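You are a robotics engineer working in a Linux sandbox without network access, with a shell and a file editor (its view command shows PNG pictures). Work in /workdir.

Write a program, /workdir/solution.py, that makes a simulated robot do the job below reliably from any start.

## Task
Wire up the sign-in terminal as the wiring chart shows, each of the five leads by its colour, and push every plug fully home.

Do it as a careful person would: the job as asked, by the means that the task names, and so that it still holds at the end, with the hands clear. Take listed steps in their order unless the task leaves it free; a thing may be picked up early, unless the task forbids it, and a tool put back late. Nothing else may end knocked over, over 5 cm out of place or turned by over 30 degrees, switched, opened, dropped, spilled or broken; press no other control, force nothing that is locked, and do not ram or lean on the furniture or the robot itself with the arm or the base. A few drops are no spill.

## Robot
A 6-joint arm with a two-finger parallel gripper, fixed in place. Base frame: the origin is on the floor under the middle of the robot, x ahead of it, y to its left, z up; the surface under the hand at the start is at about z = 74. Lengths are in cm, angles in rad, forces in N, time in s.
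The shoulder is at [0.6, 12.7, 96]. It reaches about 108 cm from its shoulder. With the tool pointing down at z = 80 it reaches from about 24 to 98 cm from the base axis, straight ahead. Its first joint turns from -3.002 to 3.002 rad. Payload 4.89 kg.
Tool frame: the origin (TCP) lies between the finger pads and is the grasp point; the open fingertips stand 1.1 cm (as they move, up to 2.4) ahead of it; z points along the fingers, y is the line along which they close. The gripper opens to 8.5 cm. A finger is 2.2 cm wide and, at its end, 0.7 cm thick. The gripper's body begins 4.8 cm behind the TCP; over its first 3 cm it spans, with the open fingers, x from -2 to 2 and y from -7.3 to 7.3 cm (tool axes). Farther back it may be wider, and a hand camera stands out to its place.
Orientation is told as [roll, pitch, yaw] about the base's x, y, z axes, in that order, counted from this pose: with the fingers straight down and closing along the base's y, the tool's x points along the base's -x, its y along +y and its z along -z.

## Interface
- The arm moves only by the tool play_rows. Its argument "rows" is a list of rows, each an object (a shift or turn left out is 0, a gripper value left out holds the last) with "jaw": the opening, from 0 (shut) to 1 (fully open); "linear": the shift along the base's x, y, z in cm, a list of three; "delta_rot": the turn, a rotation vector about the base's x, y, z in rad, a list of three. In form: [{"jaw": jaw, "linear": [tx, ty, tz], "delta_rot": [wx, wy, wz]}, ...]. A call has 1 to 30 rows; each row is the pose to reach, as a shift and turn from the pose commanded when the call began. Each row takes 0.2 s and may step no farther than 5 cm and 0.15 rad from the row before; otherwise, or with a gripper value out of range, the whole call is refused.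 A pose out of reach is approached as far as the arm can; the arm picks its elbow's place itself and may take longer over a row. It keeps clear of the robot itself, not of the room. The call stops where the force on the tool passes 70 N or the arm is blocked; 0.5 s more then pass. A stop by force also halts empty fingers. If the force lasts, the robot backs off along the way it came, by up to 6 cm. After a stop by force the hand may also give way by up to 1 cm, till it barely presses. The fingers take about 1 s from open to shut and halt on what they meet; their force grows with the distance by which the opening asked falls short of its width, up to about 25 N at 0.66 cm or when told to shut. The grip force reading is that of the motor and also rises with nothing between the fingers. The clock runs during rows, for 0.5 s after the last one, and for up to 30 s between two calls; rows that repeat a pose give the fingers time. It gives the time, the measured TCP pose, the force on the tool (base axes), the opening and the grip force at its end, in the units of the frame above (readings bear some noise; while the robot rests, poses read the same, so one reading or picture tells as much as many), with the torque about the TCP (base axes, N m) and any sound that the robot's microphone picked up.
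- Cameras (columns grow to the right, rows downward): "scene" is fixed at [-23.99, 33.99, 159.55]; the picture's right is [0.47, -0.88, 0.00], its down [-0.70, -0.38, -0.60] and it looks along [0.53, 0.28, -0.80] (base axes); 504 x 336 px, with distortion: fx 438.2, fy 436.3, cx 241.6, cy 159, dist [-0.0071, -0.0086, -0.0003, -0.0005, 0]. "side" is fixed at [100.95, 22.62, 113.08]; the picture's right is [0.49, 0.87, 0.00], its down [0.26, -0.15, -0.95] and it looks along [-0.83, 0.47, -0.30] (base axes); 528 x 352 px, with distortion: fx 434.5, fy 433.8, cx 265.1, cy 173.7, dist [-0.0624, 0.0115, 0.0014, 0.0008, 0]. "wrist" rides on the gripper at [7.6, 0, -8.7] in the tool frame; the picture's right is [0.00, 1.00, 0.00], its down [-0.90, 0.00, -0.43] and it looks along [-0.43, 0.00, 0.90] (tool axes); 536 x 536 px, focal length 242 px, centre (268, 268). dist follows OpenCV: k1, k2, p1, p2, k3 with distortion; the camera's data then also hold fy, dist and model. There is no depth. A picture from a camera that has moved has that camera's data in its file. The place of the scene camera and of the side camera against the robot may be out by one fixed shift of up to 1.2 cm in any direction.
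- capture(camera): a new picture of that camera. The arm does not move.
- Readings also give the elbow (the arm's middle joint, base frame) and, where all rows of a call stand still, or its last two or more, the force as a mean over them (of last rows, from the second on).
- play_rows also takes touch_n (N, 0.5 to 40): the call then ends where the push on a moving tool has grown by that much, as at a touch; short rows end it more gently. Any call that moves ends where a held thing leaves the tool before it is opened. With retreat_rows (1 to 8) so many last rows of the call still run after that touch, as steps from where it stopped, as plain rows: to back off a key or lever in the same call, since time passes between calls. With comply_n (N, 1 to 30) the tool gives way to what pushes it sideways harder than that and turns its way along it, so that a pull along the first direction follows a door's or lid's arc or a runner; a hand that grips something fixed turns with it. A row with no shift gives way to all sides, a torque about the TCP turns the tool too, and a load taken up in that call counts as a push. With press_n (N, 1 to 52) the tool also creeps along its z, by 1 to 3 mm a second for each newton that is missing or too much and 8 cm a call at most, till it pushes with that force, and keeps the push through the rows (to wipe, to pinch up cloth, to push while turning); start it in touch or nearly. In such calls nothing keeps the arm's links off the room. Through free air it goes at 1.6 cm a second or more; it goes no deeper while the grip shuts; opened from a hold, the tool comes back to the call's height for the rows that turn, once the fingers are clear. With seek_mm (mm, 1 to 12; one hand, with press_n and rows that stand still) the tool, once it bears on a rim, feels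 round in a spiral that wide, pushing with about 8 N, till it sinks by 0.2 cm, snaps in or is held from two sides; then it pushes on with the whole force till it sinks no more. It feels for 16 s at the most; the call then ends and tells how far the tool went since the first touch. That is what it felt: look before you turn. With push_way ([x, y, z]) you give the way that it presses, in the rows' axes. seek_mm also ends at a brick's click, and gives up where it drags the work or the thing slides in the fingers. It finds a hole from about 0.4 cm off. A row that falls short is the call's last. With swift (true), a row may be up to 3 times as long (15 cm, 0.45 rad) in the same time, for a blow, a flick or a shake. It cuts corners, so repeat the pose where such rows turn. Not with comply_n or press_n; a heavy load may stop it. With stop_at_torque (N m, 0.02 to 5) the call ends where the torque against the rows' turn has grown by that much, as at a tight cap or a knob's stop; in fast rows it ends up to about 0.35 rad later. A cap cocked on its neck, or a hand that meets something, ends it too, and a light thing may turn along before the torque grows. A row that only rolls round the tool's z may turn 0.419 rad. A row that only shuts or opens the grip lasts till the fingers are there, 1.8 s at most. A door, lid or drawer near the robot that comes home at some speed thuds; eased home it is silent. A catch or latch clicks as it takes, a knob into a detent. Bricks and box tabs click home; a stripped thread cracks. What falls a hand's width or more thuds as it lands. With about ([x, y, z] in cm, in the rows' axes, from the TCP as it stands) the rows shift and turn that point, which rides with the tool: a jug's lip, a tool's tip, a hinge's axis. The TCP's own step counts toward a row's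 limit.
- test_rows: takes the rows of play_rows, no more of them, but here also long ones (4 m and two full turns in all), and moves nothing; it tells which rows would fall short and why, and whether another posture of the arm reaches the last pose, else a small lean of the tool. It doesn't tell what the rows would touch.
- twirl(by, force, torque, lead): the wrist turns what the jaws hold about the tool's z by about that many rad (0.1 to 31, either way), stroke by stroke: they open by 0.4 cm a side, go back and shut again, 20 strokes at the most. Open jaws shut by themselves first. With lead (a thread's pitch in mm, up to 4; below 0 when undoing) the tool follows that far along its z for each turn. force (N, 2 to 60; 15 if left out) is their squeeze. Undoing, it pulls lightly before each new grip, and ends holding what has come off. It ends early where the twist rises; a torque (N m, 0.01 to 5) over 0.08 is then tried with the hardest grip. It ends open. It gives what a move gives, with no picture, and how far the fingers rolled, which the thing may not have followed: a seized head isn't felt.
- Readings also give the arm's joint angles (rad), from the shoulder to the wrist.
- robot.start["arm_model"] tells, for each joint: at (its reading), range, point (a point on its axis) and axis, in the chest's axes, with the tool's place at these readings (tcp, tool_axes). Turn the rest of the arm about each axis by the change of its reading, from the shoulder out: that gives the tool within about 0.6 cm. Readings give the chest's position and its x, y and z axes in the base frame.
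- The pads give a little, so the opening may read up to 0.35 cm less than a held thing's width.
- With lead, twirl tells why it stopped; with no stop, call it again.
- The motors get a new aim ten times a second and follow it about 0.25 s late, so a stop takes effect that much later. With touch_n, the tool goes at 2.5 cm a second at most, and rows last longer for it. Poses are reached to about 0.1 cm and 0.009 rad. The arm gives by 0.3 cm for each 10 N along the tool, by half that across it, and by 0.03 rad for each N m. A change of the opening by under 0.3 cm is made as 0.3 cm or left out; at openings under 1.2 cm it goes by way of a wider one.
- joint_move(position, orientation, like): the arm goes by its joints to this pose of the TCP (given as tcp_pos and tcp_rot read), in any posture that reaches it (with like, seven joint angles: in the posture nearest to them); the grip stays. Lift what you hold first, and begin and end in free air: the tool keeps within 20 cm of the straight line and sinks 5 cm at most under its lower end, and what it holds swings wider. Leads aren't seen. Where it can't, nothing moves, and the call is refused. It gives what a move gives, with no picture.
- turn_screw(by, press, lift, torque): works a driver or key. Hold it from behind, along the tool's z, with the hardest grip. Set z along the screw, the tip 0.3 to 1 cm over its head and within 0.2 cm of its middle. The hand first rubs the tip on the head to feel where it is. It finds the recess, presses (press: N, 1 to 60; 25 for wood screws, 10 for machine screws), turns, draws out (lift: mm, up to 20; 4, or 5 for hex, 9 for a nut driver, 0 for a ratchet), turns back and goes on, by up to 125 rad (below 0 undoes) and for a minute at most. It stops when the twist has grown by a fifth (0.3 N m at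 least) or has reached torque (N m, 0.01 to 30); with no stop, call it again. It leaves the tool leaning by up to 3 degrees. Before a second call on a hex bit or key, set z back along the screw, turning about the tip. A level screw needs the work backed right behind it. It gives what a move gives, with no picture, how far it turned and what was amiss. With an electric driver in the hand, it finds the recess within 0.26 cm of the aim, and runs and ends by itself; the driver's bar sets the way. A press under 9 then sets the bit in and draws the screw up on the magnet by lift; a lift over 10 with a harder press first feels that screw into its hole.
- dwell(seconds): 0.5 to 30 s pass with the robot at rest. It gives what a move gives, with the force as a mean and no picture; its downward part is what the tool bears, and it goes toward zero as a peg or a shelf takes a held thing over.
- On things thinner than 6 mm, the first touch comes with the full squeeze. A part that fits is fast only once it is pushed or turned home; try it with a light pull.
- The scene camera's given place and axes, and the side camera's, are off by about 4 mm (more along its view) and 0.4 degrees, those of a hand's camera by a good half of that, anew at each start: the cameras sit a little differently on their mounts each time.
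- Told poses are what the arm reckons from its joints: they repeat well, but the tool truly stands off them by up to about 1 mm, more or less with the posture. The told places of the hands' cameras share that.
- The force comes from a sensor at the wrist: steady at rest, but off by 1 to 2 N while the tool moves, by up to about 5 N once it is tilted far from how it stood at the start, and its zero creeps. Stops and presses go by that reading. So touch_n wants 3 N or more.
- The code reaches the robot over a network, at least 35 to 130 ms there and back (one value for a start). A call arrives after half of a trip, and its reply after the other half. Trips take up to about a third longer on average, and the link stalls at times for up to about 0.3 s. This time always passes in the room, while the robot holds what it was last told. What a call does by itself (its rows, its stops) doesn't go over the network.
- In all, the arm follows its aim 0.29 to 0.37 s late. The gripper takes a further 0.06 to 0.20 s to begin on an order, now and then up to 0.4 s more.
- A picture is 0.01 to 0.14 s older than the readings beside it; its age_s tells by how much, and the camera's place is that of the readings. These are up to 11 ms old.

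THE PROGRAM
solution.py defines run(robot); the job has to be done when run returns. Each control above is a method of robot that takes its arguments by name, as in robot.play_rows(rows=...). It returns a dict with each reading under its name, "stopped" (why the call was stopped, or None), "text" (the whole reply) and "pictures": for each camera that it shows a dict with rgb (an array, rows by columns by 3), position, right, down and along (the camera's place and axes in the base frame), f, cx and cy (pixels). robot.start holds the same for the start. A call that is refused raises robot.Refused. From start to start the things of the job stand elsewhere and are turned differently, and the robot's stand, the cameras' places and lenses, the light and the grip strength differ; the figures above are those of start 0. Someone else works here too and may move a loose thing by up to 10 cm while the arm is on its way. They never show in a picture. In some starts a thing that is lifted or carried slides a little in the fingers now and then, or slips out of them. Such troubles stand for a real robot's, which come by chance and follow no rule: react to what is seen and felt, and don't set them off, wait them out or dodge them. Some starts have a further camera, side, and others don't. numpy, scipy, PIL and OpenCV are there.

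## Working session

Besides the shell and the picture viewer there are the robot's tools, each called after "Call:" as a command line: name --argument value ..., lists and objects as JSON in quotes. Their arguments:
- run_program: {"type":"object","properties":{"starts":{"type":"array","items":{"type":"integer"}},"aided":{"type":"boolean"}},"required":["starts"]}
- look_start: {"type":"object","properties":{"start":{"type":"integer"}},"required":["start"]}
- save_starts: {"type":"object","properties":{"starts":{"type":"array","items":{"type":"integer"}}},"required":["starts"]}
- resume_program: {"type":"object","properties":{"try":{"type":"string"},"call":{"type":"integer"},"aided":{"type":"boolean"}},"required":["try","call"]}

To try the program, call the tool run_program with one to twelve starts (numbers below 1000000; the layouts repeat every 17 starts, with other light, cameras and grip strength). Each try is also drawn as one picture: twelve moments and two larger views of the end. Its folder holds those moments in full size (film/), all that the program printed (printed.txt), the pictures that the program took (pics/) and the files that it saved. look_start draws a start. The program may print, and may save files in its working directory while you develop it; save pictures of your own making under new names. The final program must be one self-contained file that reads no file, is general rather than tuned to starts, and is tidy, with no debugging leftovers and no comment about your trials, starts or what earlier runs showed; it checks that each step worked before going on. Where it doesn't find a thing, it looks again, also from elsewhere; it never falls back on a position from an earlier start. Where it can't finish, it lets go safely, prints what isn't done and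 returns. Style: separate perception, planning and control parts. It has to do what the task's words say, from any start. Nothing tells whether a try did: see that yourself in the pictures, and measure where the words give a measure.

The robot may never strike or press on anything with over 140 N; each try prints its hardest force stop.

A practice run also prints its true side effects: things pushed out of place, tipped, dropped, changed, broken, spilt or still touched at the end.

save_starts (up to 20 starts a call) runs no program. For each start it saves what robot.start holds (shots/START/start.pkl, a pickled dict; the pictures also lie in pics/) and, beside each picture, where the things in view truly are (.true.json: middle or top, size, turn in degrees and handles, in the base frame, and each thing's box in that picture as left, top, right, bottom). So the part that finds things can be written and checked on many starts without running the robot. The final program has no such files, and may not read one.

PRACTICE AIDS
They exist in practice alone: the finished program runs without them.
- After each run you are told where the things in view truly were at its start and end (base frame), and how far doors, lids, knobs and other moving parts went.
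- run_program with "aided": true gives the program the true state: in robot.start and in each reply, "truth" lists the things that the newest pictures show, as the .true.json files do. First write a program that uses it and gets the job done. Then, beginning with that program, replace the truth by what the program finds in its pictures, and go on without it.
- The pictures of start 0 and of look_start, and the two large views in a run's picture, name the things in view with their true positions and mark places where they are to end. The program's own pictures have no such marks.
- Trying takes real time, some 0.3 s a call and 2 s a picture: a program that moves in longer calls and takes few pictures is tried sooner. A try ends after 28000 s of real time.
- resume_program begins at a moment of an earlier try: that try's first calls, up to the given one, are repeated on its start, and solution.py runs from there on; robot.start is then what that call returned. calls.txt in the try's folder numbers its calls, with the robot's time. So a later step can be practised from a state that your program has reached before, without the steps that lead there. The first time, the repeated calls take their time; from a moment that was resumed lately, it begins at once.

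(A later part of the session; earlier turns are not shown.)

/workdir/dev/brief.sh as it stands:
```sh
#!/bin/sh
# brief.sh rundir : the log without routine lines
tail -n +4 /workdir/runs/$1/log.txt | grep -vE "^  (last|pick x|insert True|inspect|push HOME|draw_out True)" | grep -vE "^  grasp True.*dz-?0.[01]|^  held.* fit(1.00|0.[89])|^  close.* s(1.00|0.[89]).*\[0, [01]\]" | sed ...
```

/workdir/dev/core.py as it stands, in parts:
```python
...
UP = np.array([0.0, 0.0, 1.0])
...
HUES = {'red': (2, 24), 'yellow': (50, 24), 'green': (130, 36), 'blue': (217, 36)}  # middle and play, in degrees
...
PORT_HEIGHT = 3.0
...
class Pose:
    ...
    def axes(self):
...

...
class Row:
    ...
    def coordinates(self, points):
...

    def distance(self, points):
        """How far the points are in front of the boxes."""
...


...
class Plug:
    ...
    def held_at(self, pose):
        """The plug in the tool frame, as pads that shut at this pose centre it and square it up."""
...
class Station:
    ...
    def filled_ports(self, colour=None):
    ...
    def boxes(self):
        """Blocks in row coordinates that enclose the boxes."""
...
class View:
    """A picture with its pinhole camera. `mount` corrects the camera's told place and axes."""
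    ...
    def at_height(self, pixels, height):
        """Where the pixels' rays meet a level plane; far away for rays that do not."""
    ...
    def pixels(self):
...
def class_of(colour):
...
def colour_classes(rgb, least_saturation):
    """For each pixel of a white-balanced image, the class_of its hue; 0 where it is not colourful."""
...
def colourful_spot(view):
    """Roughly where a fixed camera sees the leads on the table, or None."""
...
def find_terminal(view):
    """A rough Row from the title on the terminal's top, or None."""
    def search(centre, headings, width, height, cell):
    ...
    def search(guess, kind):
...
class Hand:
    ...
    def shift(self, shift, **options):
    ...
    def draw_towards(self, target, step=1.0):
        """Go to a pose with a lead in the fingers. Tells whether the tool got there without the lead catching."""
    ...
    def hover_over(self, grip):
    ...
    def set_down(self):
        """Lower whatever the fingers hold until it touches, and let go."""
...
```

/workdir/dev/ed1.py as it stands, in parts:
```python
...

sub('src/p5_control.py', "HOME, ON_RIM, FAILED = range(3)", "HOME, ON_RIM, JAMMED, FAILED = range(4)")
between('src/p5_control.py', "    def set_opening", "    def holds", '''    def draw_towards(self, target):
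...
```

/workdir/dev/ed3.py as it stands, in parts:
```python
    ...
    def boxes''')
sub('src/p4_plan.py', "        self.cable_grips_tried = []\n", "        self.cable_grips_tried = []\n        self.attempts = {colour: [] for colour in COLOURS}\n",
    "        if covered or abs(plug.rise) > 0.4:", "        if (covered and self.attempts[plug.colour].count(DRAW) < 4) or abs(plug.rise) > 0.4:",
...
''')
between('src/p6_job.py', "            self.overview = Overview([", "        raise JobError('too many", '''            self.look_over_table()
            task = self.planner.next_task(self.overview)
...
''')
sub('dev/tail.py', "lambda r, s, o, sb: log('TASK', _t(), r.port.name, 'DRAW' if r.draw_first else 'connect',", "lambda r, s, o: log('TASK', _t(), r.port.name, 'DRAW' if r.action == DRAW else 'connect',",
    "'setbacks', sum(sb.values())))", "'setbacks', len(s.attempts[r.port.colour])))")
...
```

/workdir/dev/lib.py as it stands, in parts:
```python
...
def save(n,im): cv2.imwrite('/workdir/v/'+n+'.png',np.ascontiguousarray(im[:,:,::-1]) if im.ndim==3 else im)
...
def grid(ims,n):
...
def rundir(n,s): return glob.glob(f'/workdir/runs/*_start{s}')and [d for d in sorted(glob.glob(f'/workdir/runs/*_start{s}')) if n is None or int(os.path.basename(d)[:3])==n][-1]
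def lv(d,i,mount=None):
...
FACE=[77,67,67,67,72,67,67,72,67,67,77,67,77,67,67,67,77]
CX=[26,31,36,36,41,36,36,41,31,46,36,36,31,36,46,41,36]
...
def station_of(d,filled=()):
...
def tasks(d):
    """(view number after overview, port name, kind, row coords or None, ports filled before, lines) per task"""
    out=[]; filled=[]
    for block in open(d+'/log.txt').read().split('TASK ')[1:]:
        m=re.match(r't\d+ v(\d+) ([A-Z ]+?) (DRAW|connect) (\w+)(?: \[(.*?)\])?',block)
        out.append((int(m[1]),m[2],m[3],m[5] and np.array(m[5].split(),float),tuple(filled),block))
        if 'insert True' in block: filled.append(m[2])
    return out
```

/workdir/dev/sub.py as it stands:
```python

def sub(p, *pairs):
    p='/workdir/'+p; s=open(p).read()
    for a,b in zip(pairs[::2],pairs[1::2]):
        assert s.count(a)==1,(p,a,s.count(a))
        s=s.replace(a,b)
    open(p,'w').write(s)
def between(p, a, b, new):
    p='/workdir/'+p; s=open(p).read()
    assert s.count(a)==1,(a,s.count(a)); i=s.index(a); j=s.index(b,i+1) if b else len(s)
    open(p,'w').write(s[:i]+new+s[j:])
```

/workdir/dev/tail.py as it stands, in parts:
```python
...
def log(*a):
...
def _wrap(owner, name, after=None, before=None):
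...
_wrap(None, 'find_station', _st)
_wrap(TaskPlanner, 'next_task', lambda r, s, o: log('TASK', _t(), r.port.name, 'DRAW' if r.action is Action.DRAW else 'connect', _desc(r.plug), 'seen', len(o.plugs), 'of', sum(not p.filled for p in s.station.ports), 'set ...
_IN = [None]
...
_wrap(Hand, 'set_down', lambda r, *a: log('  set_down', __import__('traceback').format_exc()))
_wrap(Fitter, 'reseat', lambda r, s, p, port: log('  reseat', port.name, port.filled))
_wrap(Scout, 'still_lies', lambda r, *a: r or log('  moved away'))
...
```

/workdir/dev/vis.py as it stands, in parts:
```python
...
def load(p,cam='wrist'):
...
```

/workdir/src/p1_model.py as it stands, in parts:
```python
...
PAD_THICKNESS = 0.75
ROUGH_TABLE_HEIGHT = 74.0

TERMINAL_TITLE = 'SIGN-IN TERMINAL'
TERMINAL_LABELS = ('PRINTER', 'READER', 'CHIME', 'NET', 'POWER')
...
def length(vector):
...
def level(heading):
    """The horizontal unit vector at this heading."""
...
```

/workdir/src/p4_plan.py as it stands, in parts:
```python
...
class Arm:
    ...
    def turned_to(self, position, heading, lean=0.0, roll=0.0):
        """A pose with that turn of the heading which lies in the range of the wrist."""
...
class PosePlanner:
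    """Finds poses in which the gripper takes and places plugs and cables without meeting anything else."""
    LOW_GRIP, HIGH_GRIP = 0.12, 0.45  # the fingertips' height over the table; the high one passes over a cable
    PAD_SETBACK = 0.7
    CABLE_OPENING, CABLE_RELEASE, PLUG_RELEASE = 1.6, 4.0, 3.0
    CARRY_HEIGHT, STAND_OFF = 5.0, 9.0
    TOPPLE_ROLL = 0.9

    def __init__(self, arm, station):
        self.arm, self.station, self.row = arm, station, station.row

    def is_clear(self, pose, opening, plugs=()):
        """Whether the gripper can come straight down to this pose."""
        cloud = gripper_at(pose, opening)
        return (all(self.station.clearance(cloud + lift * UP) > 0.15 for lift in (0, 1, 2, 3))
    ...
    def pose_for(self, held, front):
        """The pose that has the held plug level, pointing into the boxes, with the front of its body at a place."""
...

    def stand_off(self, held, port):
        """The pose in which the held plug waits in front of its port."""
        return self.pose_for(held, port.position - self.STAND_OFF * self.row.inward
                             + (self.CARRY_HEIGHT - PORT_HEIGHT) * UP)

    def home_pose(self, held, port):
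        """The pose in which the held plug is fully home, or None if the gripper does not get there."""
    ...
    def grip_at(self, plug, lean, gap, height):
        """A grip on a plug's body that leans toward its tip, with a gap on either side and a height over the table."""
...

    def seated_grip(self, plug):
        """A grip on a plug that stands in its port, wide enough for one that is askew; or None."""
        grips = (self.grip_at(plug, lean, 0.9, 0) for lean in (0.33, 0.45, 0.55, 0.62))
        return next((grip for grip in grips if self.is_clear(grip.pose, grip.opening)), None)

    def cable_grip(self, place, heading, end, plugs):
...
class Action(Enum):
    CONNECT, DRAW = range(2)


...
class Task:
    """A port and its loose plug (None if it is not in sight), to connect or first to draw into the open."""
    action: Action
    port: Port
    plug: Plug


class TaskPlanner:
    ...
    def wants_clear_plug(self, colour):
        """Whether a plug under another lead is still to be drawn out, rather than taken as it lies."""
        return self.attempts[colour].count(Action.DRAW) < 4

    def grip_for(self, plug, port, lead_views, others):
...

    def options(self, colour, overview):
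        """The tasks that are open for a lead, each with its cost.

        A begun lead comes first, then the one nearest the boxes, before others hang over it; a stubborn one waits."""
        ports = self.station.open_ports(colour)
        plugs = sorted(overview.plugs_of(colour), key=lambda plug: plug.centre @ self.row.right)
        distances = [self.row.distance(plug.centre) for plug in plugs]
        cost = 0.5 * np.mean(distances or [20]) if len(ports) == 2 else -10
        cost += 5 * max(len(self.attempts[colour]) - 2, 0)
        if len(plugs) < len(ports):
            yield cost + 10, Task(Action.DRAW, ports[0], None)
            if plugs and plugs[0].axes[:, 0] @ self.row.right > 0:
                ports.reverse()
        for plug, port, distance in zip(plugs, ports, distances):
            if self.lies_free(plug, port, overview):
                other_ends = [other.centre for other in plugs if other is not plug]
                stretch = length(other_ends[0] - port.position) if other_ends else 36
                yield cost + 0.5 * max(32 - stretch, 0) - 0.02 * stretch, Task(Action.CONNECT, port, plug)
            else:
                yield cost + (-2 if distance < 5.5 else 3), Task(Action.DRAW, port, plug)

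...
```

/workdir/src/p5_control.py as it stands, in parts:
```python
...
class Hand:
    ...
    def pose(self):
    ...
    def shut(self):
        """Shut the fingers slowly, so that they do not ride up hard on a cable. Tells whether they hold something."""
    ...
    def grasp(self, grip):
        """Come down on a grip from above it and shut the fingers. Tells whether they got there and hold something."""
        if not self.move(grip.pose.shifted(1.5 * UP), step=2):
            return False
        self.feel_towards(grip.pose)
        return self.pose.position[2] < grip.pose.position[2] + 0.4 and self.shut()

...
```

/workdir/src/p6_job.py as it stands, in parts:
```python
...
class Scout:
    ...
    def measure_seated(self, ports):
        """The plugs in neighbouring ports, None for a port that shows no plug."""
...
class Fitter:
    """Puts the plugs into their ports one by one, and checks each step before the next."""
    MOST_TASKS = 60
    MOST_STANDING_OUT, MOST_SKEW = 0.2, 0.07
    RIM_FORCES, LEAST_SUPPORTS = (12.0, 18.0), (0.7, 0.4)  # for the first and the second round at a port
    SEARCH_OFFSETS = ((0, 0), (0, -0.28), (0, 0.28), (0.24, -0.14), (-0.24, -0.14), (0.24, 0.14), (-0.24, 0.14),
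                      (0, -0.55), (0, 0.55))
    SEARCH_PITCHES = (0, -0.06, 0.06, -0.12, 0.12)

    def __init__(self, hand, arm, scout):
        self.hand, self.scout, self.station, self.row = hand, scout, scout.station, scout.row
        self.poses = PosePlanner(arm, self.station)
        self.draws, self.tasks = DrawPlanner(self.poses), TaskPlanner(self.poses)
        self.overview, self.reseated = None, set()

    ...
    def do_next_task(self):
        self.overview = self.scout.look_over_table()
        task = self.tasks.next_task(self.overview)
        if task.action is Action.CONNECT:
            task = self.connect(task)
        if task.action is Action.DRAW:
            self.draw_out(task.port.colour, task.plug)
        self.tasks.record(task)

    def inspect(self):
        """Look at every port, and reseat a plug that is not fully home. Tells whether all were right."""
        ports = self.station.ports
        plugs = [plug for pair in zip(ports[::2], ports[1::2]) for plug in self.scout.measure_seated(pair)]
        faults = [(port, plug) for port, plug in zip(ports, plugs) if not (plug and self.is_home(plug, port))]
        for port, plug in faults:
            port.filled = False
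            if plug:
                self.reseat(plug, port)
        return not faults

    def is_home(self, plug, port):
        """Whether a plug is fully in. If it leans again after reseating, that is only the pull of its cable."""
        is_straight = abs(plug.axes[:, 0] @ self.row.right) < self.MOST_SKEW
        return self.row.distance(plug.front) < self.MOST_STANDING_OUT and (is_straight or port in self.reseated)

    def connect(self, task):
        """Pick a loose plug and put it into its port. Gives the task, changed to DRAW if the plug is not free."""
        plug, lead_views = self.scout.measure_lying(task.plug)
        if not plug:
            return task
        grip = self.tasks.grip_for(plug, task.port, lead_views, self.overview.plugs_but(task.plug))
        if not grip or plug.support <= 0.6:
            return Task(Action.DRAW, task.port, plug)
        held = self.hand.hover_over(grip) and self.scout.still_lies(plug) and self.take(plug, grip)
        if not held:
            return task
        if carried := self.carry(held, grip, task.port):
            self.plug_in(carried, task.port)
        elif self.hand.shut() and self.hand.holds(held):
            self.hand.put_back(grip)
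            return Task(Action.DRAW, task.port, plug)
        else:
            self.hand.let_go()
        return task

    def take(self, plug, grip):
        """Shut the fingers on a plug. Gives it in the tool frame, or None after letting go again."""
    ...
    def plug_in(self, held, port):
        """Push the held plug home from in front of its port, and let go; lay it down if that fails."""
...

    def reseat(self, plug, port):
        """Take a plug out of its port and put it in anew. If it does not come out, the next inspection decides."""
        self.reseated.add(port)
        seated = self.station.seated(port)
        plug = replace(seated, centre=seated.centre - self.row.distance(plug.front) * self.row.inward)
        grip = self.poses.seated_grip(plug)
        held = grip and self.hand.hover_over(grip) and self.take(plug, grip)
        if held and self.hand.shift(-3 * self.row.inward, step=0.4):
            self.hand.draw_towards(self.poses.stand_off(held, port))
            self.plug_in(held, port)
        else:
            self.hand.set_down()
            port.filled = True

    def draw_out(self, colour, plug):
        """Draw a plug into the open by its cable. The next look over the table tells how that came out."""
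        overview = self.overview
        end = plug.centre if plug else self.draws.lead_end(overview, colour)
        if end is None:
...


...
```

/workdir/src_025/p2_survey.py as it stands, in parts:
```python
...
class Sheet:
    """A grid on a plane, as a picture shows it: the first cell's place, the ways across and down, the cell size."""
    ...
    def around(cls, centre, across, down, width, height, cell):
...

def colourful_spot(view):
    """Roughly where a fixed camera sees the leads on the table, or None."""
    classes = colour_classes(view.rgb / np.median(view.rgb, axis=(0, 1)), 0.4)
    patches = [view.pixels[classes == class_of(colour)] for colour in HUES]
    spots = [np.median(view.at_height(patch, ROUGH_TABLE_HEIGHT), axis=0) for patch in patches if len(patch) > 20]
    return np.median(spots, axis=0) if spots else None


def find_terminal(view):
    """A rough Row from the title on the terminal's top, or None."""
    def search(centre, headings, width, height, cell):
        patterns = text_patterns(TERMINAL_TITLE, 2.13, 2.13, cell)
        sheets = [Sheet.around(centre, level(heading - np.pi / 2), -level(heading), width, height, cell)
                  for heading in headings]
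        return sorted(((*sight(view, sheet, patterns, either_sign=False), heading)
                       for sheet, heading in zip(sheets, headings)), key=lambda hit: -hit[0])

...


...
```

View /workdir/v/o.png

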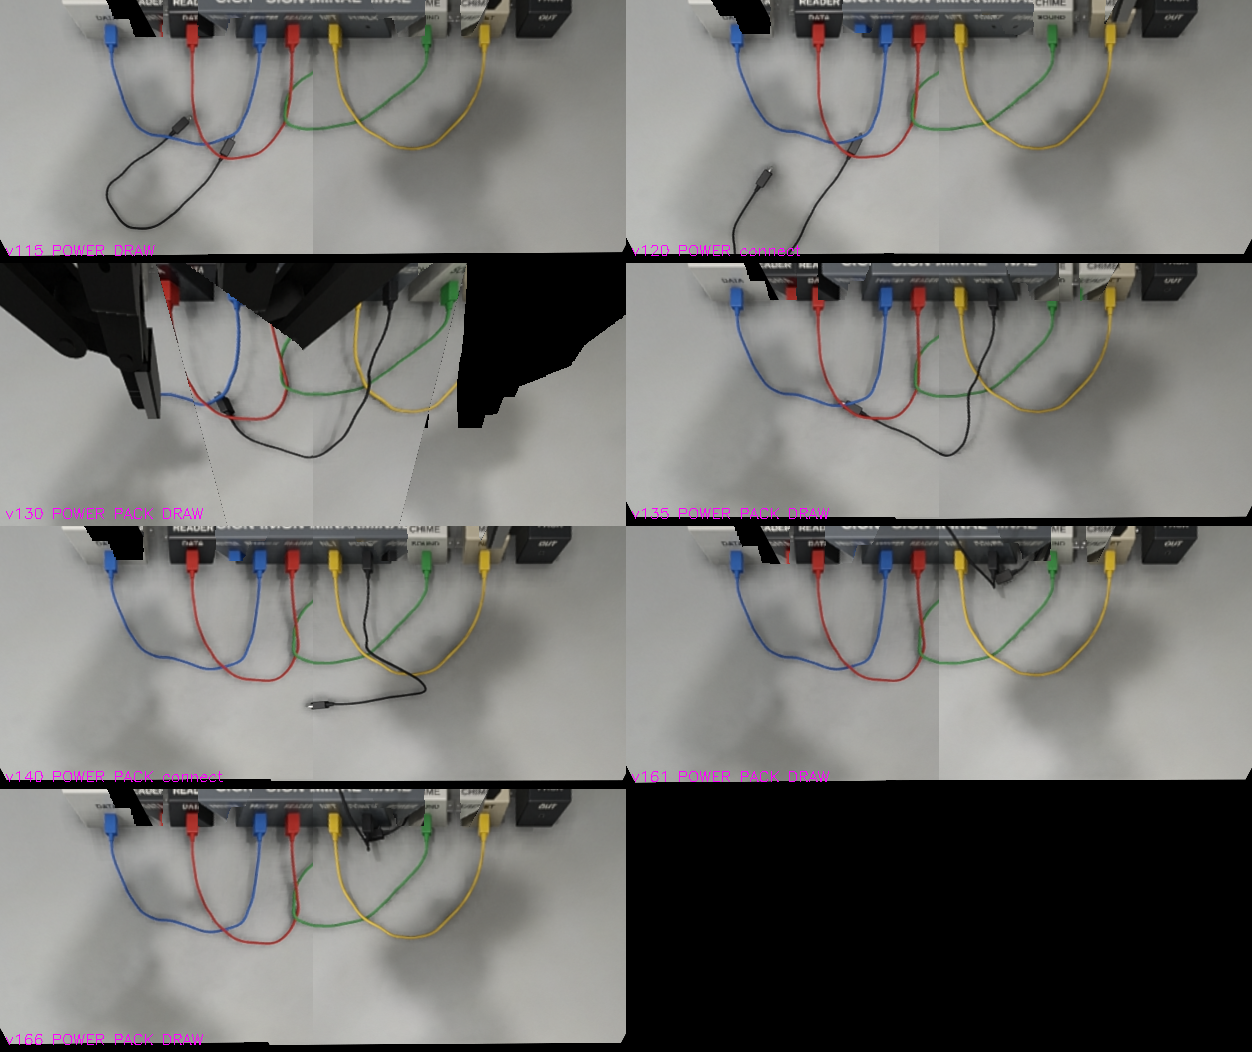

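```bash
cd /workdir/dev && cp -r ../src ../src_026 && cat > t40.py <<'E'
from lib import *
from collections import Counter
C=Counter()
for d in sorted(glob.glob('/workdir/runs/02[356]_start*')):
    if not os.path.exists(d+'/station.pkl'): continue
    st=station_of(d)
    for v,name,kind,rc,filled,block in tasks(d):
        port=next(p for p in st.ports if p.name==name); other=next(p for p in st.ports if p.colour==port.colour and p is not port)
        if 'insert True' in block:
            sb=int(re.search(r'setbacks (\d+)',block)[1]); C[(other.name in filled,sb)]+=1
print(sorted(C.items()))
E
python t40.py
cat > t41.py <<'E'
from lib import *
for f in sorted(glob.glob('/workdir/shots/*/start.pkl'),key=lambda f:int(f.split('/')[-2])):
    s=pickle.load(open(f,'rb')); n=int(f.split('/')[-2])
    v=View(s['pictures']['scene'])
    classes = colour_classes(v.rgb / np.median(v.rgb, axis=(0, 1)), 0.4)
    patches = [v.pixels[classes == class_of(colour)] for colour in HUES]
    print(n, colourful_spot(v)[:2].round(0), 'true', (CX[n%17], FACE[n%17]-15), [(len(p), tuple(np.median(v.at_height(p,74),axis=0)[:2].round().astype(int).tolist())) for p in patches if len(p)>20])
E
python t41.py
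```

```text
[((False, 0), 70), ((False, 1), 36), ((False, 2), 14), ((False, 3), 2), ((False, 4), 2), ((False, 14), 1), ((True, 0), 54), ((True, 1), 42), ((True, 2), 19), ((True, 3), 4), ((True, 4), 4), ((True, 5), 3), ((True, 6), 1)]
0 [32. 64.] true (26, 62) [(380, (34, 64)), (313, (27, 65)), (154, (31, 73)), (1937, (63, 12))]
1 [39. 53.] true (31, 52) [(687, (34, 45)), (719, (44, 51)), (430, (51, 59)), (630, (21, 55))]
2 [30. 50.] true (36, 52) [(440, (22, 47)), (615, (39, 53)), (407, (53, 63)), (1204, (-245, -6))]
3 [37. 59.] true (36, 52) [(563, (15, 47)), (1344, (43, 70)), (333, (44, 63)), (484, (32, 55))]
4 [47. 49.] true (41, 57) [(538, (51, 51)), (421, (51, 47)), (183, (44, 72)), (978, (-284, -9))]
5 [29. 53.] true (36, 52) [(535, (48, 51)), (696, (37, 49)), (315, (20, 63)), (738, (22, 54))]
6 [39. 56.] true (36, 52) [(464, (34, 47)), (615, (47, 52)), (400, (44, 66)), (1114, (-94, 59))]
7 [48. 56.] true (41, 57) [(354, (45, 53)), (290, (51, 58)), (231, (13, 66)), (1843, (83, 6))]
8 [11. 48.] true (31, 52) [(541, (38, 48)), (435, (24, 49)), (198, (-2, 61)), (1166, (-244, -12))]
9 [36. 54.] true (46, 52) [(352, (34, 48)), (617, (68, 49)), (193, (38, 65)), (371, (8, 58))]
10 [50. 59.] true (36, 62) [(300, (47, 56)), (428, (60, 62)), (109, (53, 71)), (698, (-283, -7))]
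11 [45. 47.] true (36, 52) [(576, (48, 45)), (677, (46, 49)), (211, (43, 64)), (1178, (-260, -5))]
12 [37. 62.] true (31, 62) [(282, (41, 53)), (222, (33, 71)), (110, (11, 73)), (2619, (75, 6))]
13 [43. 58.] true (36, 52) [(641, (16, 61)), (966, (55, 52)), (297, (62, 63)), (388, (30, 55))]
14 [68. 52.] true (46, 52) [(324, (64, 53)), (269, (81, 51)), (256, (32, 65)), (3371, (72, 0))]
15 [50. 57.] true (41, 52) [(247, (45, 62)), (186, (55, 53)), (118, (18, 63)), (4925, (90, 3))]
16 [42. 61.] true (36, 62) [(612, (31, 55)), (309, (52, 68)), (499, (12, 77)), (1174, (75, 20))]
120 [35. 55.] true (31, 52) [(473, (29, 44)), (410, (41, 75)), (184, (43, 65)), (3957, (29, 4))]
121 [35. 53.] true (36, 52) [(435, (25, 47)), (470, (41, 53)), (357, (47, 63)), (729, (29, 53))]
123 [-76.  86.] true (41, 57) [(1219, (-130, 105)), (486, (-130, 101)), (33, (48, 72)), (1558, (-23, 29))]
127 [34. 51.] true (31, 52) [(367, (39, 47)), (254, (29, 48)), (102, (40, 60)), (429, (-3, 53))]
```

```bash
cd /workdir/dev && cat > t42.py <<'E'
from lib import *
ims=[]
for n in (120,121,123,127):
    s=pickle.load(open(f'/workdir/shots/{n}/start.pkl','rb')); ims.append(np.array(s['pictures']['scene']['rgb']))
save('o',grid(ims,2))
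E
python t42.py; for s in 120 121 123 127; do ls /workdir/runs/026_start$s; cat /workdir/runs/026_start$s/log.txt /workdir/runs/026_start$s/printed.txt /workdir/runs/026_start$s/calls.txt 2>/dev/null | cut -c1-200 | head -20; done
```

```text
pics
printed.txt
solution.py
v000.pkl
pics
printed.txt
solution.py
v000.pkl
log.txt
pics
printed.txt
solution.py
v000.pkl
v001.pkl
   move short t4 v0 [-76.27  86.26 112.  ] 2.33 at [ 24.41  26.08 111.99] 0.48  ["out of reach, approached as far as the arm can: row 8 (row 8: the arm would meet the robot's body; short by 1.6 cm and
   move short t13 v1 [-76.27  86.26 112.  ] 3.03 at [ 24.45  26.07 112.  ] 0.48  ["out of reach, approached as far as the arm can: row 1 (row 1: the arm would meet the robot's body; short by 3.9 cm an
pics
printed.txt
solution.py
v000.pkl
```

View /workdir/v/o.png

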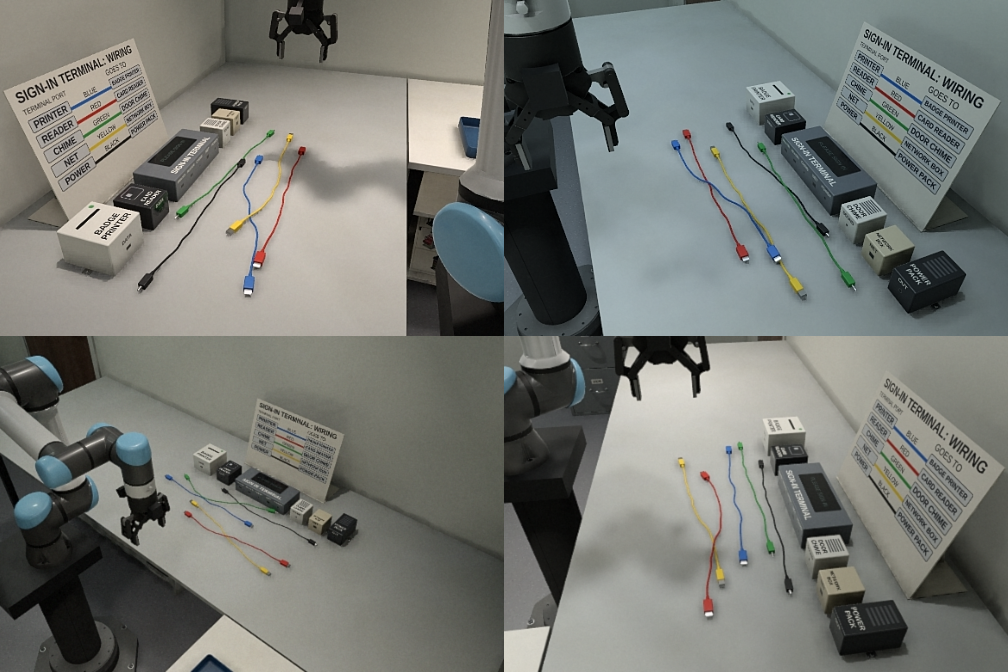

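```bash
cd /workdir/dev && cat > t43.py <<'E'
from lib import *
import resource
def mem(t): print(t, resource.getrusage(resource.RUSAGE_SELF).ru_maxrss//1024,'MB peak', time.process_time())
mem('start')
for s in (120,121,127):
    v=lv(rundir(26,s),0); r=find_terminal(v); print(r); mem('find_terminal')
E
python t43.py; free -m; grep -n "cached_property" -A1 ../src/*.py | grep def
```

```text
start 92 MB peak 0.583899633
Row(origin=array([31.07, 67.11, 74.  ]), heading=np.float64(1.5707963267948966))
find_terminal 976 MB peak 5.373738759
Row(origin=array([35.93, 67.39, 74.  ]), heading=np.float64(1.5707963267948966))
find_terminal 977 MB peak 9.381398285
Row(origin=array([30.97, 66.66, 74.  ]), heading=np.float64(1.5707963267948966))
find_terminal 977 MB peak 13.334381386
               total        used        free      shared  buff/cache   available
Mem:            3984         532        3204          13         489        3451
Swap:              0           0           0
../src/p1_model.py-95-    def axes(self):
../src/p1_model.py-298-    def boxes(self):
../src/p2_survey.py-27-    def points(self):
../src/p2_survey.py-70-    def pixels(self):
../src/p2_survey.py-74-    def grey(self):
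../src/p2_survey.py-78-    def gripper(self):
../src/p2_survey.py-82-    def unhidden(self):
../src/p2_survey.py-87-    def features(self):
```

```bash
cd /workdir/dev && cat > e1.py <<'E'
from sub import *
sub('src/p2_survey.py',
'''        sheets = [Sheet.around(centre, level(heading - np.pi / 2), -level(heading), width, height, cell)
                  for heading in headings]
''','''        sheets = (Sheet.around(centre, level(heading - np.pi / 2), -level(heading), width, height, cell)
                  for heading in headings)
''')
between('src/p2_survey.py','def colourful_spot','def find_terminal','''def colourful_spot(view):
    """Roughly where a fixed camera sees the leads on the table, or None."""
    classes = colour_classes(view.rgb / np.median(view.rgb, axis=(0, 1)), 0.4)
    places = view.at_height(view.pixels, ROUGH_TABLE_HEIGHT)
    distances = length(places[..., :2])
    in_reach = (distances > REACH[0]) & (distances < REACH[1])
    patches = [places[in_reach & (classes == class_of(colour))] for colour in HUES]
    spots = [np.median(patch, axis=0) for patch in patches if len(patch) > 20]
    return np.median(spots, axis=0) if spots else None


''')
sub('src/p1_model.py','ROUGH_TABLE_HEIGHT = 74.0\n','ROUGH_TABLE_HEIGHT = 74.0\nREACH = (35.0, 105.0)  # from the base axis, with room to work\n')
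E
python e1.py && python t43.py && python t41.py
```

```text
start 92 MB peak 0.562654275
Row(origin=array([31.07, 67.11, 74.  ]), heading=np.float64(1.5707963267948966))
find_terminal 120 MB peak 4.657547669
Row(origin=array([35.93, 67.39, 74.  ]), heading=np.float64(1.5707963267948966))
find_terminal 125 MB peak 8.731103185
Row(origin=array([30.97, 66.66, 74.  ]), heading=np.float64(1.5707963267948966))
find_terminal 125 MB peak 12.810666862
0 [22. 58.] true (26, 62) [(380, (34, 64)), (313, (27, 65)), (154, (31, 73)), (1937, (63, 12))]
1 [47. 52.] true (31, 52) [(687, (34, 45)), (719, (44, 51)), (430, (51, 59)), (630, (21, 55))]
2 [48. 52.] true (36, 52) [(440, (22, 47)), (615, (39, 53)), (407, (53, 63)), (1204, (-245, -6))]
3 [48. 57.] true (36, 52) [(563, (15, 47)), (1344, (43, 70)), (333, (44, 63)), (484, (32, 55))]
4 [52. 55.] true (41, 57) [(538, (51, 51)), (421, (51, 47)), (183, (44, 72)), (978, (-284, -9))]
5 [21. 52.] true (36, 52) [(535, (48, 51)), (696, (37, 49)), (315, (20, 63)), (738, (22, 54))]
6 [51. 55.] true (36, 52) [(464, (34, 47)), (615, (47, 52)), (400, (44, 66)), (1114, (-94, 59))]
7 [37. 55.] true (41, 57) [(354, (45, 53)), (290, (51, 58)), (231, (13, 66)), (1843, (83, 6))]
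8 [42. 52.] true (31, 52) [(541, (38, 48)), (435, (24, 49)), (198, (-2, 61)), (1166, (-244, -12))]
9 [57. 53.] true (46, 52) [(352, (34, 48)), (617, (68, 49)), (193, (38, 65)), (371, (8, 58))]
10 [54. 63.] true (36, 62) [(300, (47, 56)), (428, (60, 62)), (109, (53, 71)), (698, (-283, -7))]
11 [50. 50.] true (36, 52) [(576, (48, 45)), (677, (46, 49)), (211, (43, 64)), (1178, (-260, -5))]
12 [22. 56.] true (31, 62) [(282, (41, 53)), (222, (33, 71)), (110, (11, 73)), (2619, (75, 6))]
13 [55. 57.] true (36, 52) [(641, (16, 61)), (966, (55, 52)), (297, (62, 63)), (388, (30, 55))]
14 [47. 50.] true (46, 52) [(324, (64, 53)), (269, (81, 51)), (256, (32, 65)), (3371, (72, 0))]
15 [33. 57.] true (41, 52) [(247, (45, 62)), (186, (55, 53)), (118, (18, 63)), (4925, (90, 3))]
16 [29. 57.] true (36, 62) [(612, (31, 55)), (309, (52, 68)), (499, (12, 77)), (1174, (75, 20))]
120 [18. 47.] true (31, 52) [(473, (29, 44)), (410, (41, 75)), (184, (43, 65)), (3957, (29, 4))]
121 [42. 52.] true (36, 52) [(435, (25, 47)), (470, (41, 53)), (357, (47, 63)), (729, (29, 53))]
123 [56. 49.] true (41, 57) [(1219, (-130, 105)), (486, (-130, 101)), (33, (48, 72)), (1558, (-23, 29))]
127 [34. 47.] true (31, 52) [(367, (39, 47)), (254, (29, 48)), (102, (40, 60)), (429, (-3, 53))]
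```

```bash
cd /workdir/dev && cat > e2.py <<'E'
from sub import *
P='src/p4_plan.py'
sub(P,'''    CARRY_HEIGHT, STAND_OFF = 5.0, 9.0
''','''    CARRY_HEIGHT, STAND_OFF, FAR_OFF = 5.0, 9.0, 27.0
''',
'''    def stand_off(self, held, port):
        """The pose in which the held plug waits in front of its port."""
        return self.pose_for(held, port.position - self.STAND_OFF * self.row.inward
                             + (self.CARRY_HEIGHT - PORT_HEIGHT) * UP)
''','''    def stand_off(self, held, port, distance=STAND_OFF):
        """The pose in which the held plug waits in front of its port."""
        return self.pose_for(held, port.position - distance * self.row.inward + (self.CARRY_HEIGHT - PORT_HEIGHT) * UP)
''',
'''    def seated_grip(self, plug):
        """A grip on a plug that stands in its port, wide enough for one that is askew; or None."""
        grips = (self.grip_at(plug, lean, 0.9, 0) for lean in (0.33, 0.45, 0.55, 0.62))
        return next((grip for grip in grips if self.is_clear(grip.pose, grip.opening)), None)
''','''    def seated_grip(self, plug, port):
        """A grip with which a seated plug, even one that is askew, can be taken and put into the port; or None."""
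        for lean in (0.33, 0.45, 0.55, 0.62):
            grip = self.grip_at(plug, lean, 0.9, 0)
            if self.is_clear(grip.pose, grip.opening) and self.home_pose(plug.held_at(grip.pose), port):
                return grip
        return None
''',
'''    CONNECT, DRAW = range(2)
''','''    """Connect a loose plug, draw it into the open, or move its lead's other plug over from the port that has it."""
    CONNECT, DRAW, MOVE_OVER = range(3)
''',
'''    """A port and its loose plug (None if it is not in sight), to connect or first to draw into the open."""
''','''    """What to do for an open port, and its loose plug (None if it is not in sight)."""
''',
'''count(Action.DRAW) < 4
''','''count(Action.DRAW) < 8
''',
'''    def options(self, colour, overview):
''','''    def would_wind(self, plug, port, other_port):
        """Whether a plug would cross its own cable on the way to its port, and so wind it round the fingers."""
        right, inward, _ = self.row.coordinates(other_port.position) - self.row.coordinates(plug.centre)
        bearing = self.row.heading - np.arctan2(right, inward)
        side = np.sign((port.position - other_port.position) @ self.row.right)
        return side * (self.poses.arm.turned_to(plug.centre, plug.heading).heading - bearing) > 0.6

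    def wants_move_over(self, port, plugs):
        """Whether a lead that is in at one end is better off with that end in this port."""
        attempts, other_ports = self.attempts[port.colour], self.station.filled_ports(port.colour)
        if not other_ports or Action.MOVE_OVER in attempts[-3:]:
            return False
        return len(attempts) >= 7 or any(plug.support >= 0.8 and self.would_wind(plug, port, *other_ports)
                                         for plug in plugs)

    def options(self, colour, overview):
''',
'''        cost = 0.5 * np.mean(distances or [20]) if len(ports) == 2 else -10
        cost += 5 * max(len(self.attempts[colour]) - 2, 0)
''','''        cost = np.mean(distances or [20]) if len(ports) == 2 else -10
        cost += 5 * max(len(self.attempts[colour]) - 2, 0)
        if ports and self.wants_move_over(ports[0], plugs):
            yield cost - 5, Task(Action.MOVE_OVER, ports[0], None)
''')
sub('src/p5_control.py','grip.pose.position[2] + 0.4 and self.shut()','grip.pose.position[2] + 0.22 and self.shut()')
E
python e2.py; grep -h "^  grasp True" ../runs/02[356]_start*/log.txt | sed -E 's/.*dz(\S+) .*/\1/' | sort -n | uniq -c | tail -15; grep -h "^  grasp False" ../runs/02[356]_start*/log.txt | head -40
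```

```text
     29 0.00
     53 0.01
     48 0.02
     43 0.03
     41 0.04
     29 0.05
     15 0.06
     17 0.07
      5 0.08
      1 0.09
      1 0.10
      1 0.11
      1 0.12
      1 0.20
      1 0.31
  grasp False lean0.00 roll-0.15 open1.6 dz0.05 w 0.04 23.0
  grasp False lean0.00 roll0.15 open1.6 dz0.06 w 0.0 29.8
  grasp False lean0.00 roll-0.00 open1.6 dz0.07 w 0.0 21.6
  grasp False lean0.23 roll0.00 open2.6 dz0.56 w 2.6 0.1
  grasp False lean0.20 roll0.00 open2.6 dz0.91 w 2.64 0.3
  grasp False lean0.19 roll0.00 open2.6 dz0.74 w 2.64 0.2
  grasp False lean0.00 roll0.15 open1.6 dz-0.01 w 0.0 23.9
  grasp False lean0.15 roll0.15 open1.6 dz0.05 w 0.0 28.6
  grasp False lean0.32 roll0.00 open2.9 dz0.41 w 1.93 0.1
  grasp False lean0.15 roll0.15 open1.6 dz0.01 w 0.04 29.4
```

```bash
cd /workdir/dev && ./brief.sh 026_start119 150 | cut -c1-170; grep inspect ../runs/026_start119/log.txt; grep -h "inspect" ../runs/02[356]_start*/log.txt | sed -E 's/.*(True|False) \[ *(\S+) .*/\2/' | sort -n | uniq -c
```

```text
TASK t88 v16 BADGE PRINTER DRAW blue [-34.8 -2.7 0.6] h167 r-1 s1.00 seen 10 of 10 sb0
 drawplan 20 end [-34.8 -2.7 0.6] [-28.3, -4.6, 2.6], 2.97, [-32.4, -20.1, 2.6], 1.77
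TASK t163 v23 DOOR CHIME DRAW green [19.3 -4.7 0.6] h1 r-1 s1.00 seen 9 of 10 sb0
 drawplan 19 end [19.3 -4.7 0.6] [13.1, -4.6, 2.6], 0.0, [ 18.8, -25.9, 2.6], 1.2
TASK t227 v28 BADGE PRINTER connect blue [-35. -12.8 0.6] h111 r0 s1.00 seen 10 of 10 sb1
TASK t317 v36 PRINTER connect blue [ 3. -17.3 0.8] h-23 r2 s0.75 seen 9 of 9 sb0
 CARRIES other lead
 put_back None
 drawplan 9 end [ 3. -17.3 0.8] [ -5. , -14. , 2.5], -0.35, [-20.4, -18.1, 2.5], 0.18
TASK t418 v46 PRINTER connect blue [-11.7 -16.1 0.9] h47 r-5 s1.00 seen 9 of 9 sb1
TASK t499 v56 CARD READER connect red [-10. -23.6 0.7] h-166 r0 s0.99 seen 8 of 8 sb0
TASK t592 v66 READER connect red [ 16.3 -17.5 0.6] h13 r-0 s1.00 seen 7 of 7 sb0
TASK t689 v76 DOOR CHIME connect green [ 24.3 -20.7 0.6] h27 r-0 s0.99 seen 5 of 6 sb1
TASK t780 v86 CHIME DRAW None seen 4 of 5 sb0
 drawplan 19 end [-19.7 -15.8 0. ] [ -4.4, -16.3, 2.5], 3.32, [ 11.1, -20.4, 2.5], 3.17
TASK t832 v91 CHIME DRAW green [ -5.5 -16.4 0.7] h143 r-3 s1.00 seen 5 of 5 sb1
 drawplan 10 end [ -5.5 -16.4 0.7] [ -1.8, -18.9, 2.5], 2.44, [ 5.2, -18.9, 2.5], 2.9
TASK t877 v96 CHIME connect green [ 1.5 -17. 0.7] h139 r-1 s1.00 seen 5 of 5 sb2
TASK t958 v104 NETWORK BOX connect yellow [ 24.8 -18.6 0.6] h23 r-1 s0.96 seen 4 of 4 sb0
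TASK t1050 v114 NET DRAW yellow [ -8. -19.6 0.7] h-178 r2 s0.79 seen 3 of 3 sb0
 drawplan 17 end [ -8. -19.6 0.7] [ -3.8, -19.5, 2.5], 3.14, [ 2.3, -23. , 2.5], 2.72
TASK t1098 v119 NET connect yellow [ -1.7 -21.4 0.7] h156 r-0 s1.00 seen 3 of 3 sb1
TASK t1182 v127 POWER DRAW black [-21.6 -14.9 0.6] h-166 r-0 s1.00 seen 2 of 2 sb0
 drawplan 11 end [-21.6 -14.9 0.6] [ -9.3, -12.5, 2.5], 3.32, [ 1.7, -31.5, 2.5], 2.37
 move short t1212 v130 [27.76 45.48 77.94] 2.37 at [20.35 58.42 78.03] 3.0  9: TOUCH [] [0.0, 0.2, 0.3]
 put_back None
TASK t1231 v132 POWER DRAW black [-21.8 -13.2 0.6] h-173 r1 s1.00 seen 2 of 2 sb1
 drawplan 14 end [-21.8 -13.2 0.6] [ -6.2, -12.2, 2.5], 3.32, [ 12.9, -23.2, 2.5], 2.89
 move short t1266 v135 [38.98 53.78 77.94] 2.89 at [25.87 61.35 77.97] 3.18  8: TOUCH [] [-1.0, 1.4, 1.0]
 put_back None
TASK t1285 v137 POWER PACK DRAW black [ 22.5 -12. 0.6] h-1 r0 s1.00 seen 2 of 2 sb2
 drawplan 16 end [ 22.5 -12. 0.6] [ 13.4, -11.2, 2.5], -0.17, [ 29. , -26.7, 2.5], 1.03
 move short t1318 v140 [55.08 50.26 77.94] 1.03 at [44.89 60.5 77.95] 0.25  9: TOUCH [] [-1.5, 3.8, 1.2]
 put_back None
TASK t1343 v144 POWER PACK DRAW black [ 22.1 -12.2 0.5] h9 r2 s0.59 seen 1 of 2 sb3
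 drawplan 13 end [ 22.1 -12.2 0.5] [ 15.5, -11.6, 2.5], -0.17, [ 8.8, -9.8, 2.5], -0.28
TASK t1387 v149 POWER PACK connect black [ 18.5 -10. 0.6] h5 r-1 s1.00 seen 2 of 2 sb4
TASK t1404 v154 POWER PACK connect black [ 18.5 -10. 0.7] h6 r0 s1.00 seen 2 of 2 sb5
 close black [ 18.4 -10. 0.6] h5 r1 s0.99 [1, 1]
 grasp False lean0.23 roll0.00 dz0.56 w 2.6 0.1
 pick None
TASK t1440 v160 POWER DRAW black [-20.8 -11.7 0.6] h135 r0 s1.00 seen 2 of 2 sb6
 drawplan 21 end [-20.8 -11.7 0.6] [-14.7, -17.9, 2.5], 2.44, [ -9.2, -27.4, 2.5], 2.27
TASK t1486 v165 POWER PACK connect black [ 18.3 -10.2 0.7] h31 r2 s1.00 seen 2 of 2 sb7
TASK t1502 v170 POWER PACK connect black [ 18.3 -10.2 0.6] h31 r1 s1.00 seen 2 of 2 sb8
TASK t1518 v175 POWER DRAW black [-15.3 -21. 0.6] h129 r-0 s1.00 seen 2 of 2 sb9
 drawplan 22 end [-15.3 -21. 0.6] [-12.4, -24.4, 2.5], 2.27, [ -5.4, -24.4, 2.5], 2.93
TASK t1559 v180 POWER PACK connect black [19.3 -7.2 0.6] h49 r0 s0.98 seen 2 of 2 sb10
 close black [19.3 -7.1 0.6] h49 r-1 s1.00 [1, 1]
 grasp False lean0.20 roll0.00 dz0.91 w 2.64 0.3
 pick None
TASK t1590 v186 POWER PACK connect black [19.2 -7. 0.5] h52 r-1 s0.91 seen 2 of 2 sb11
 close black [19.2 -7. 0.6] h51 r-1 s1.00 [1, 1]
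 grasp False lean0.19 roll0.00 dz0.74 w 2.64 0.2
 pick None
TASK t1620 v192 POWER PACK DRAW black [18.2 -1.6 0.7] h106 r4 s0.56 seen 2 of 2 sb12
 drawplan 26 end [18.2 -1.6 0.7] [ 11.4, -19.3, 2.5], 1.4, [ 0.1, -30.6, 2.5], 1.19
TASK t1665 v197 POWER PACK connect black [ 7.5 -16.2 0.7] h77 r-1 s1.00 seen 2 of 2 sb13
 close black [ 7.6 -16.2 0.7] h76 r-0 s1.00 [1, 1]
 CARRIES other lead
 move short t1704 v202 [61.29 65.58 81.43] 1.58 at [48.76 63.16 81.59] 1.47  3: TOUCH [] [-5.4, 2.2, 0.1]
 put_back None
 drawplan 25 end [ 7.6 -16.2 0.7] [ 6.1, -21.5, 2.5], 1.22, [ 4.2, -28.3, 2.5], 1.23
 t1722 heard: pop
 drawplan 12 end [ 7.6 -16.2 0.7] [ 7.3, -20.9, 2.5], 1.4, [ 10.8, -27. , 2.5], 1.82
TASK t1758 v207 POWER PACK connect black [ 10.2 -21.8 0.6] h99 r-1 s1.00 seen 2 of 2 sb14
TASK t1839 v215 POWER connect black [ 1.6 -24.3 0.7] h-169 r-1 s1.00 seen 1 of 1 sb0
 t1953 heard: pop
 reseat READER True
TASK t2006 v238 CHIME connect green [ 10.5 -33.8 0.6] h-178 r-0 s0.91 seen 1 of 1 sb0
END t2116 v254 cpu213 []
  inspect blue False [ 0.03  0.06 -0.  ] s1.00 h0.1 
  inspect red False [ 0.02 -0.03  0.01] s1.00 h-0.3 
  inspect blue False [0.01 0.01 0.01] s1.00 h0.1 
  inspect red False [-0.16 -0.3   0.01] s0.98 h8.4 
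  inspect green False [-0.57  0.03  0.01] s0.17 h-0.9 
  inspect green True [-0.57  0.09  0.01] s0.17 h-0.6 
  inspect yellow False [ 0.02 -0.04  0.07] s1.00 h-1.0 
  inspect green False [-0.19  0.01  0.01] s0.04 h0.2 
  inspect green True [-0.28 -0.01  0.  ] s0.02 h0.2 
  inspect black False [ 0.02  0.04 -0.01] s1.00 h-0.4 
  inspect black True [ 0.01  0.06 -0.02] s1.00 h-0.3 
  inspect green False [-0.15 -0.06 -0.1 ] s0.98 h-0.0 
  inspect green True [-0.17 -0.06 -0.06] s0.92 h0.6 
  inspect yellow False [0.09 0.01 0.02] s1.00 h-0.5 
  inspect black False [ 0.01  0.   -0.01] s0.86 h-0.2 
  inspect black True [-0.01 -0.04 -0.03] s0.94 h0.3 
  inspect blue False [ 0.02  0.05 -0.02] s1.00 h-0.0 
  inspect red False [ 0.01 -0.04  0.04] s1.00 h-0.4 
  inspect blue False [0.02 0.   0.07] s1.00 h-0.0 
  inspect red False [0.03 0.   0.1 ] s0.93 h-0.4 
  inspect green False [0.01 0.02 0.02] s1.00 h-0.1 
  inspect green True [-0.04 -0.    0.1 ] s0.92 h0.2 
  inspect yellow False [ 0.   -0.05  0.04] s0.96 h-1.5 
  inspect black False [0.03 0.04 0.  ] s1.00 h-0.1 
  inspect black True [0.01 0.04 0.02] s1.00 h-0.3 
  inspect green False [-0.15 -0.04 -0.04] s1.00 h-1.0 
  inspect green True [-0.16 -0.05 -0.04] s0.93 h-0.1 
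  inspect yellow False [0.08 0.02 0.06] s1.00 h0.8 
  inspect black False [0.02 0.02 0.  ] s0.86 h0.0 
  inspect black True [-0.01 -0.03 -0.03] s0.89 h0.4 
      2 -0.57
      1 -0.42
      2 -0.28
      1 -0.24
      1 -0.22
      1 -0.19
      1 -0.17
      2 -0.16
      2 -0.15
      1 -0.14
      1 -0.09
      1 -0.08
      2 -0.06
      3 -0.05
      9 -0.04
     13 -0.03
     13 -0.02
     29 -0.01
     17 -0.
     20 0.
     59 0.01
     44 0.02
     45 0.03
     33 0.04
     31 0.05
     21 0.06
     10 0.07
      5 0.08
      2 0.09
      2 0.1
      3 0.11
      1 0.14
      1 0.15
      1 0.16
      1 0.17
      1 0.18
      1 0.35
      1 0.36
```

```bash
cd /workdir/dev && cat > e3.py <<'E'
from sub import *
P='src/p6_job.py'
sub(P,'MOST_TASKS = 60','MOST_TASKS = 80','MOST_STANDING_OUT, MOST_SKEW = 0.2, 0.07','MOST_STANDING_OUT, MOST_SKEW = 0.11, 0.07',
'self.overview, self.reseated = None, set()','self.overview, self.reseated = None, []',
'''        if task.action is Action.CONNECT:
            task = self.connect(task)
''','''        if task.action is Action.MOVE_OVER:
            self.move_over(task.port)
        if task.action is Action.CONNECT:
            task = self.connect(task)
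''',
'''            port.filled = False
            if plug:
                self.reseat(plug, port)
        return not faults
''','''            self.replug(plug, port, port)
            self.reseated.append(port)
        return not faults
''')
between(P,'    def is_home','    def connect','''    def is_home(self, plug, port):
        """Whether a plug is fully in. Each time that it snaps in anew, more is put down to the pull of its cable."""
        play = 1 + 0.4 * self.reseated.count(port)
        return (self.row.distance(plug.front) < play * self.MOST_STANDING_OUT
                and abs(plug.axes[:, 0] @ self.row.right) < play * self.MOST_SKEW)

''')
between(P,'    def reseat','    def draw_out','''    def move_over(self, port):
        """Bring the plug from a lead's other port into this one."""
        source, = self.station.filled_ports(port.colour)
        plug, = self.scout.measure_seated([source])
        self.replug(plug, source, port)

    def replug(self, plug, source, port):
        """Take the plug, if there is one, out of a port and put it into the same or another one.

        The way to another one draws the lead away from the boxes. A plug that does not come out is left as it is."""
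        source.filled = False
        if not plug:
            return
        seated = self.station.seated(source)
        plug = replace(seated, centre=seated.centre - self.row.distance(plug.front) * self.row.inward)
        grip = self.poses.seated_grip(plug, port)
        held = grip and self.hand.hover_over(grip) and self.take(plug, grip)
        if held and self.hand.shift(-3 * self.row.inward, step=0.4):
            if source is not port:
                self.hand.draw_towards(self.poses.stand_off(held, source, self.poses.FAR_OFF))
            self.hand.draw_towards(self.poses.stand_off(held, port))
            self.plug_in(held, port)
        else:
            self.hand.set_down()
            source.filled = True

''')
sub('dev/tail.py',"'DRAW' if r.action is Action.DRAW else 'connect'","{'DRAW': 'DRAW', 'CONNECT': 'connect', 'MOVE_OVER': 'MOVE'}[r.action.name]",
"_wrap(Fitter, 'reseat', lambda r, s, p, port: log('  reseat', port.name, port.filled))","_wrap(Fitter, 'replug', lambda r, s, p, src, port: log('  reseat', bool(p), src.name, src.filled, port.name, port.filled))")
sub('dev/lib.py','(DRAW|connect)','(DRAW|connect|MOVE)')
E
python e3.py; grep -h "^TASK" ../runs/02[356]_start*/log.txt | grep -v None | awk '{s=$0; sub(/.* s[01]\./,"",s); print}' | grep -E " s0\.[0-6]" | cut -c1-120
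```

```text
TASK t242 v36 PRINTER DRAW blue [-14.8 -14.8   0.7] h27 r1 roll-4 s0.54 seen 9 of 9 setbacks 1
TASK t282 v41 PRINTER connect blue [-15.7 -22.4   0.6] h74 r1 roll2 s0.67 seen 9 of 9 setbacks 2
TASK t712 v86 POWER DRAW black [ 4.8 -1.8  0.7] h171 r1 roll1 s0.47 seen 4 of 4 setbacks 0
TASK t1057 v129 POWER PACK DRAW black [ 4.6 -1.6  0.6] h-167 r0 roll-0 s0.62 seen 2 of 2 setbacks 3
TASK t440 v57 POWER DRAW black [ 10.5 -29.6   0.7] h151 r0 roll-8 s0.68 seen 7 of 7 setbacks 1
TASK t957 v112 NETWORK BOX DRAW yellow [  7.4 -19.2   0.5] h10 r1 roll-0 s0.67 seen 2 of 2 setbacks 1
TASK t456 v57 POWER PACK DRAW black [ 0.3 -2.3  0.9] h36 r3 roll-2 s0.53 seen 7 of 7 setbacks 1
TASK t661 v71 POWER DRAW black [ 4.5 -2.   0.4] h71 r-1 roll-4 s0.42 seen 5 of 6 setbacks 2
TASK t320 v47 POWER DRAW black [ 17.9 -22.1   0.6] h154 r0 roll1 s0.36 seen 9 of 9 setbacks 1
TASK t538 v67 NET connect yellow [ -9.4 -21.    0.7] h-158 r3 roll-3 s0.59 seen 5 of 5 setbacks 0
TASK t532 v66 NET DRAW yellow [ -6.9 -18.4   0.8] h-145 r-1 roll-4 s0.61 seen 5 of 5 setbacks 0
TASK t558 v60 DOOR CHIME DRAW green [ 33.3 -10.4   0.6] h58 r-0 roll7 s0.58 seen 7 of 7 setbacks 0
TASK t1270 v135 POWER PACK DRAW black [-4.1 -1.7  0.5] h9 r2 roll1 s0.62 seen 1 of 1 setbacks 1
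TASK t1477 v161 POWER PACK DRAW black [11.8 -1.5  0.9] h43 r3 roll5 s0.52 seen 1 of 1 setbacks 0
TASK t1343 v144 POWER PACK DRAW black [ 22.1 -12.2   0.5] h9 r2 roll3 s0.59 seen 1 of 2 setbacks 3
TASK t1620 v192 POWER PACK DRAW black [18.2 -1.6  0.7] h106 r4 roll3 s0.56 seen 2 of 2 setbacks 12
```

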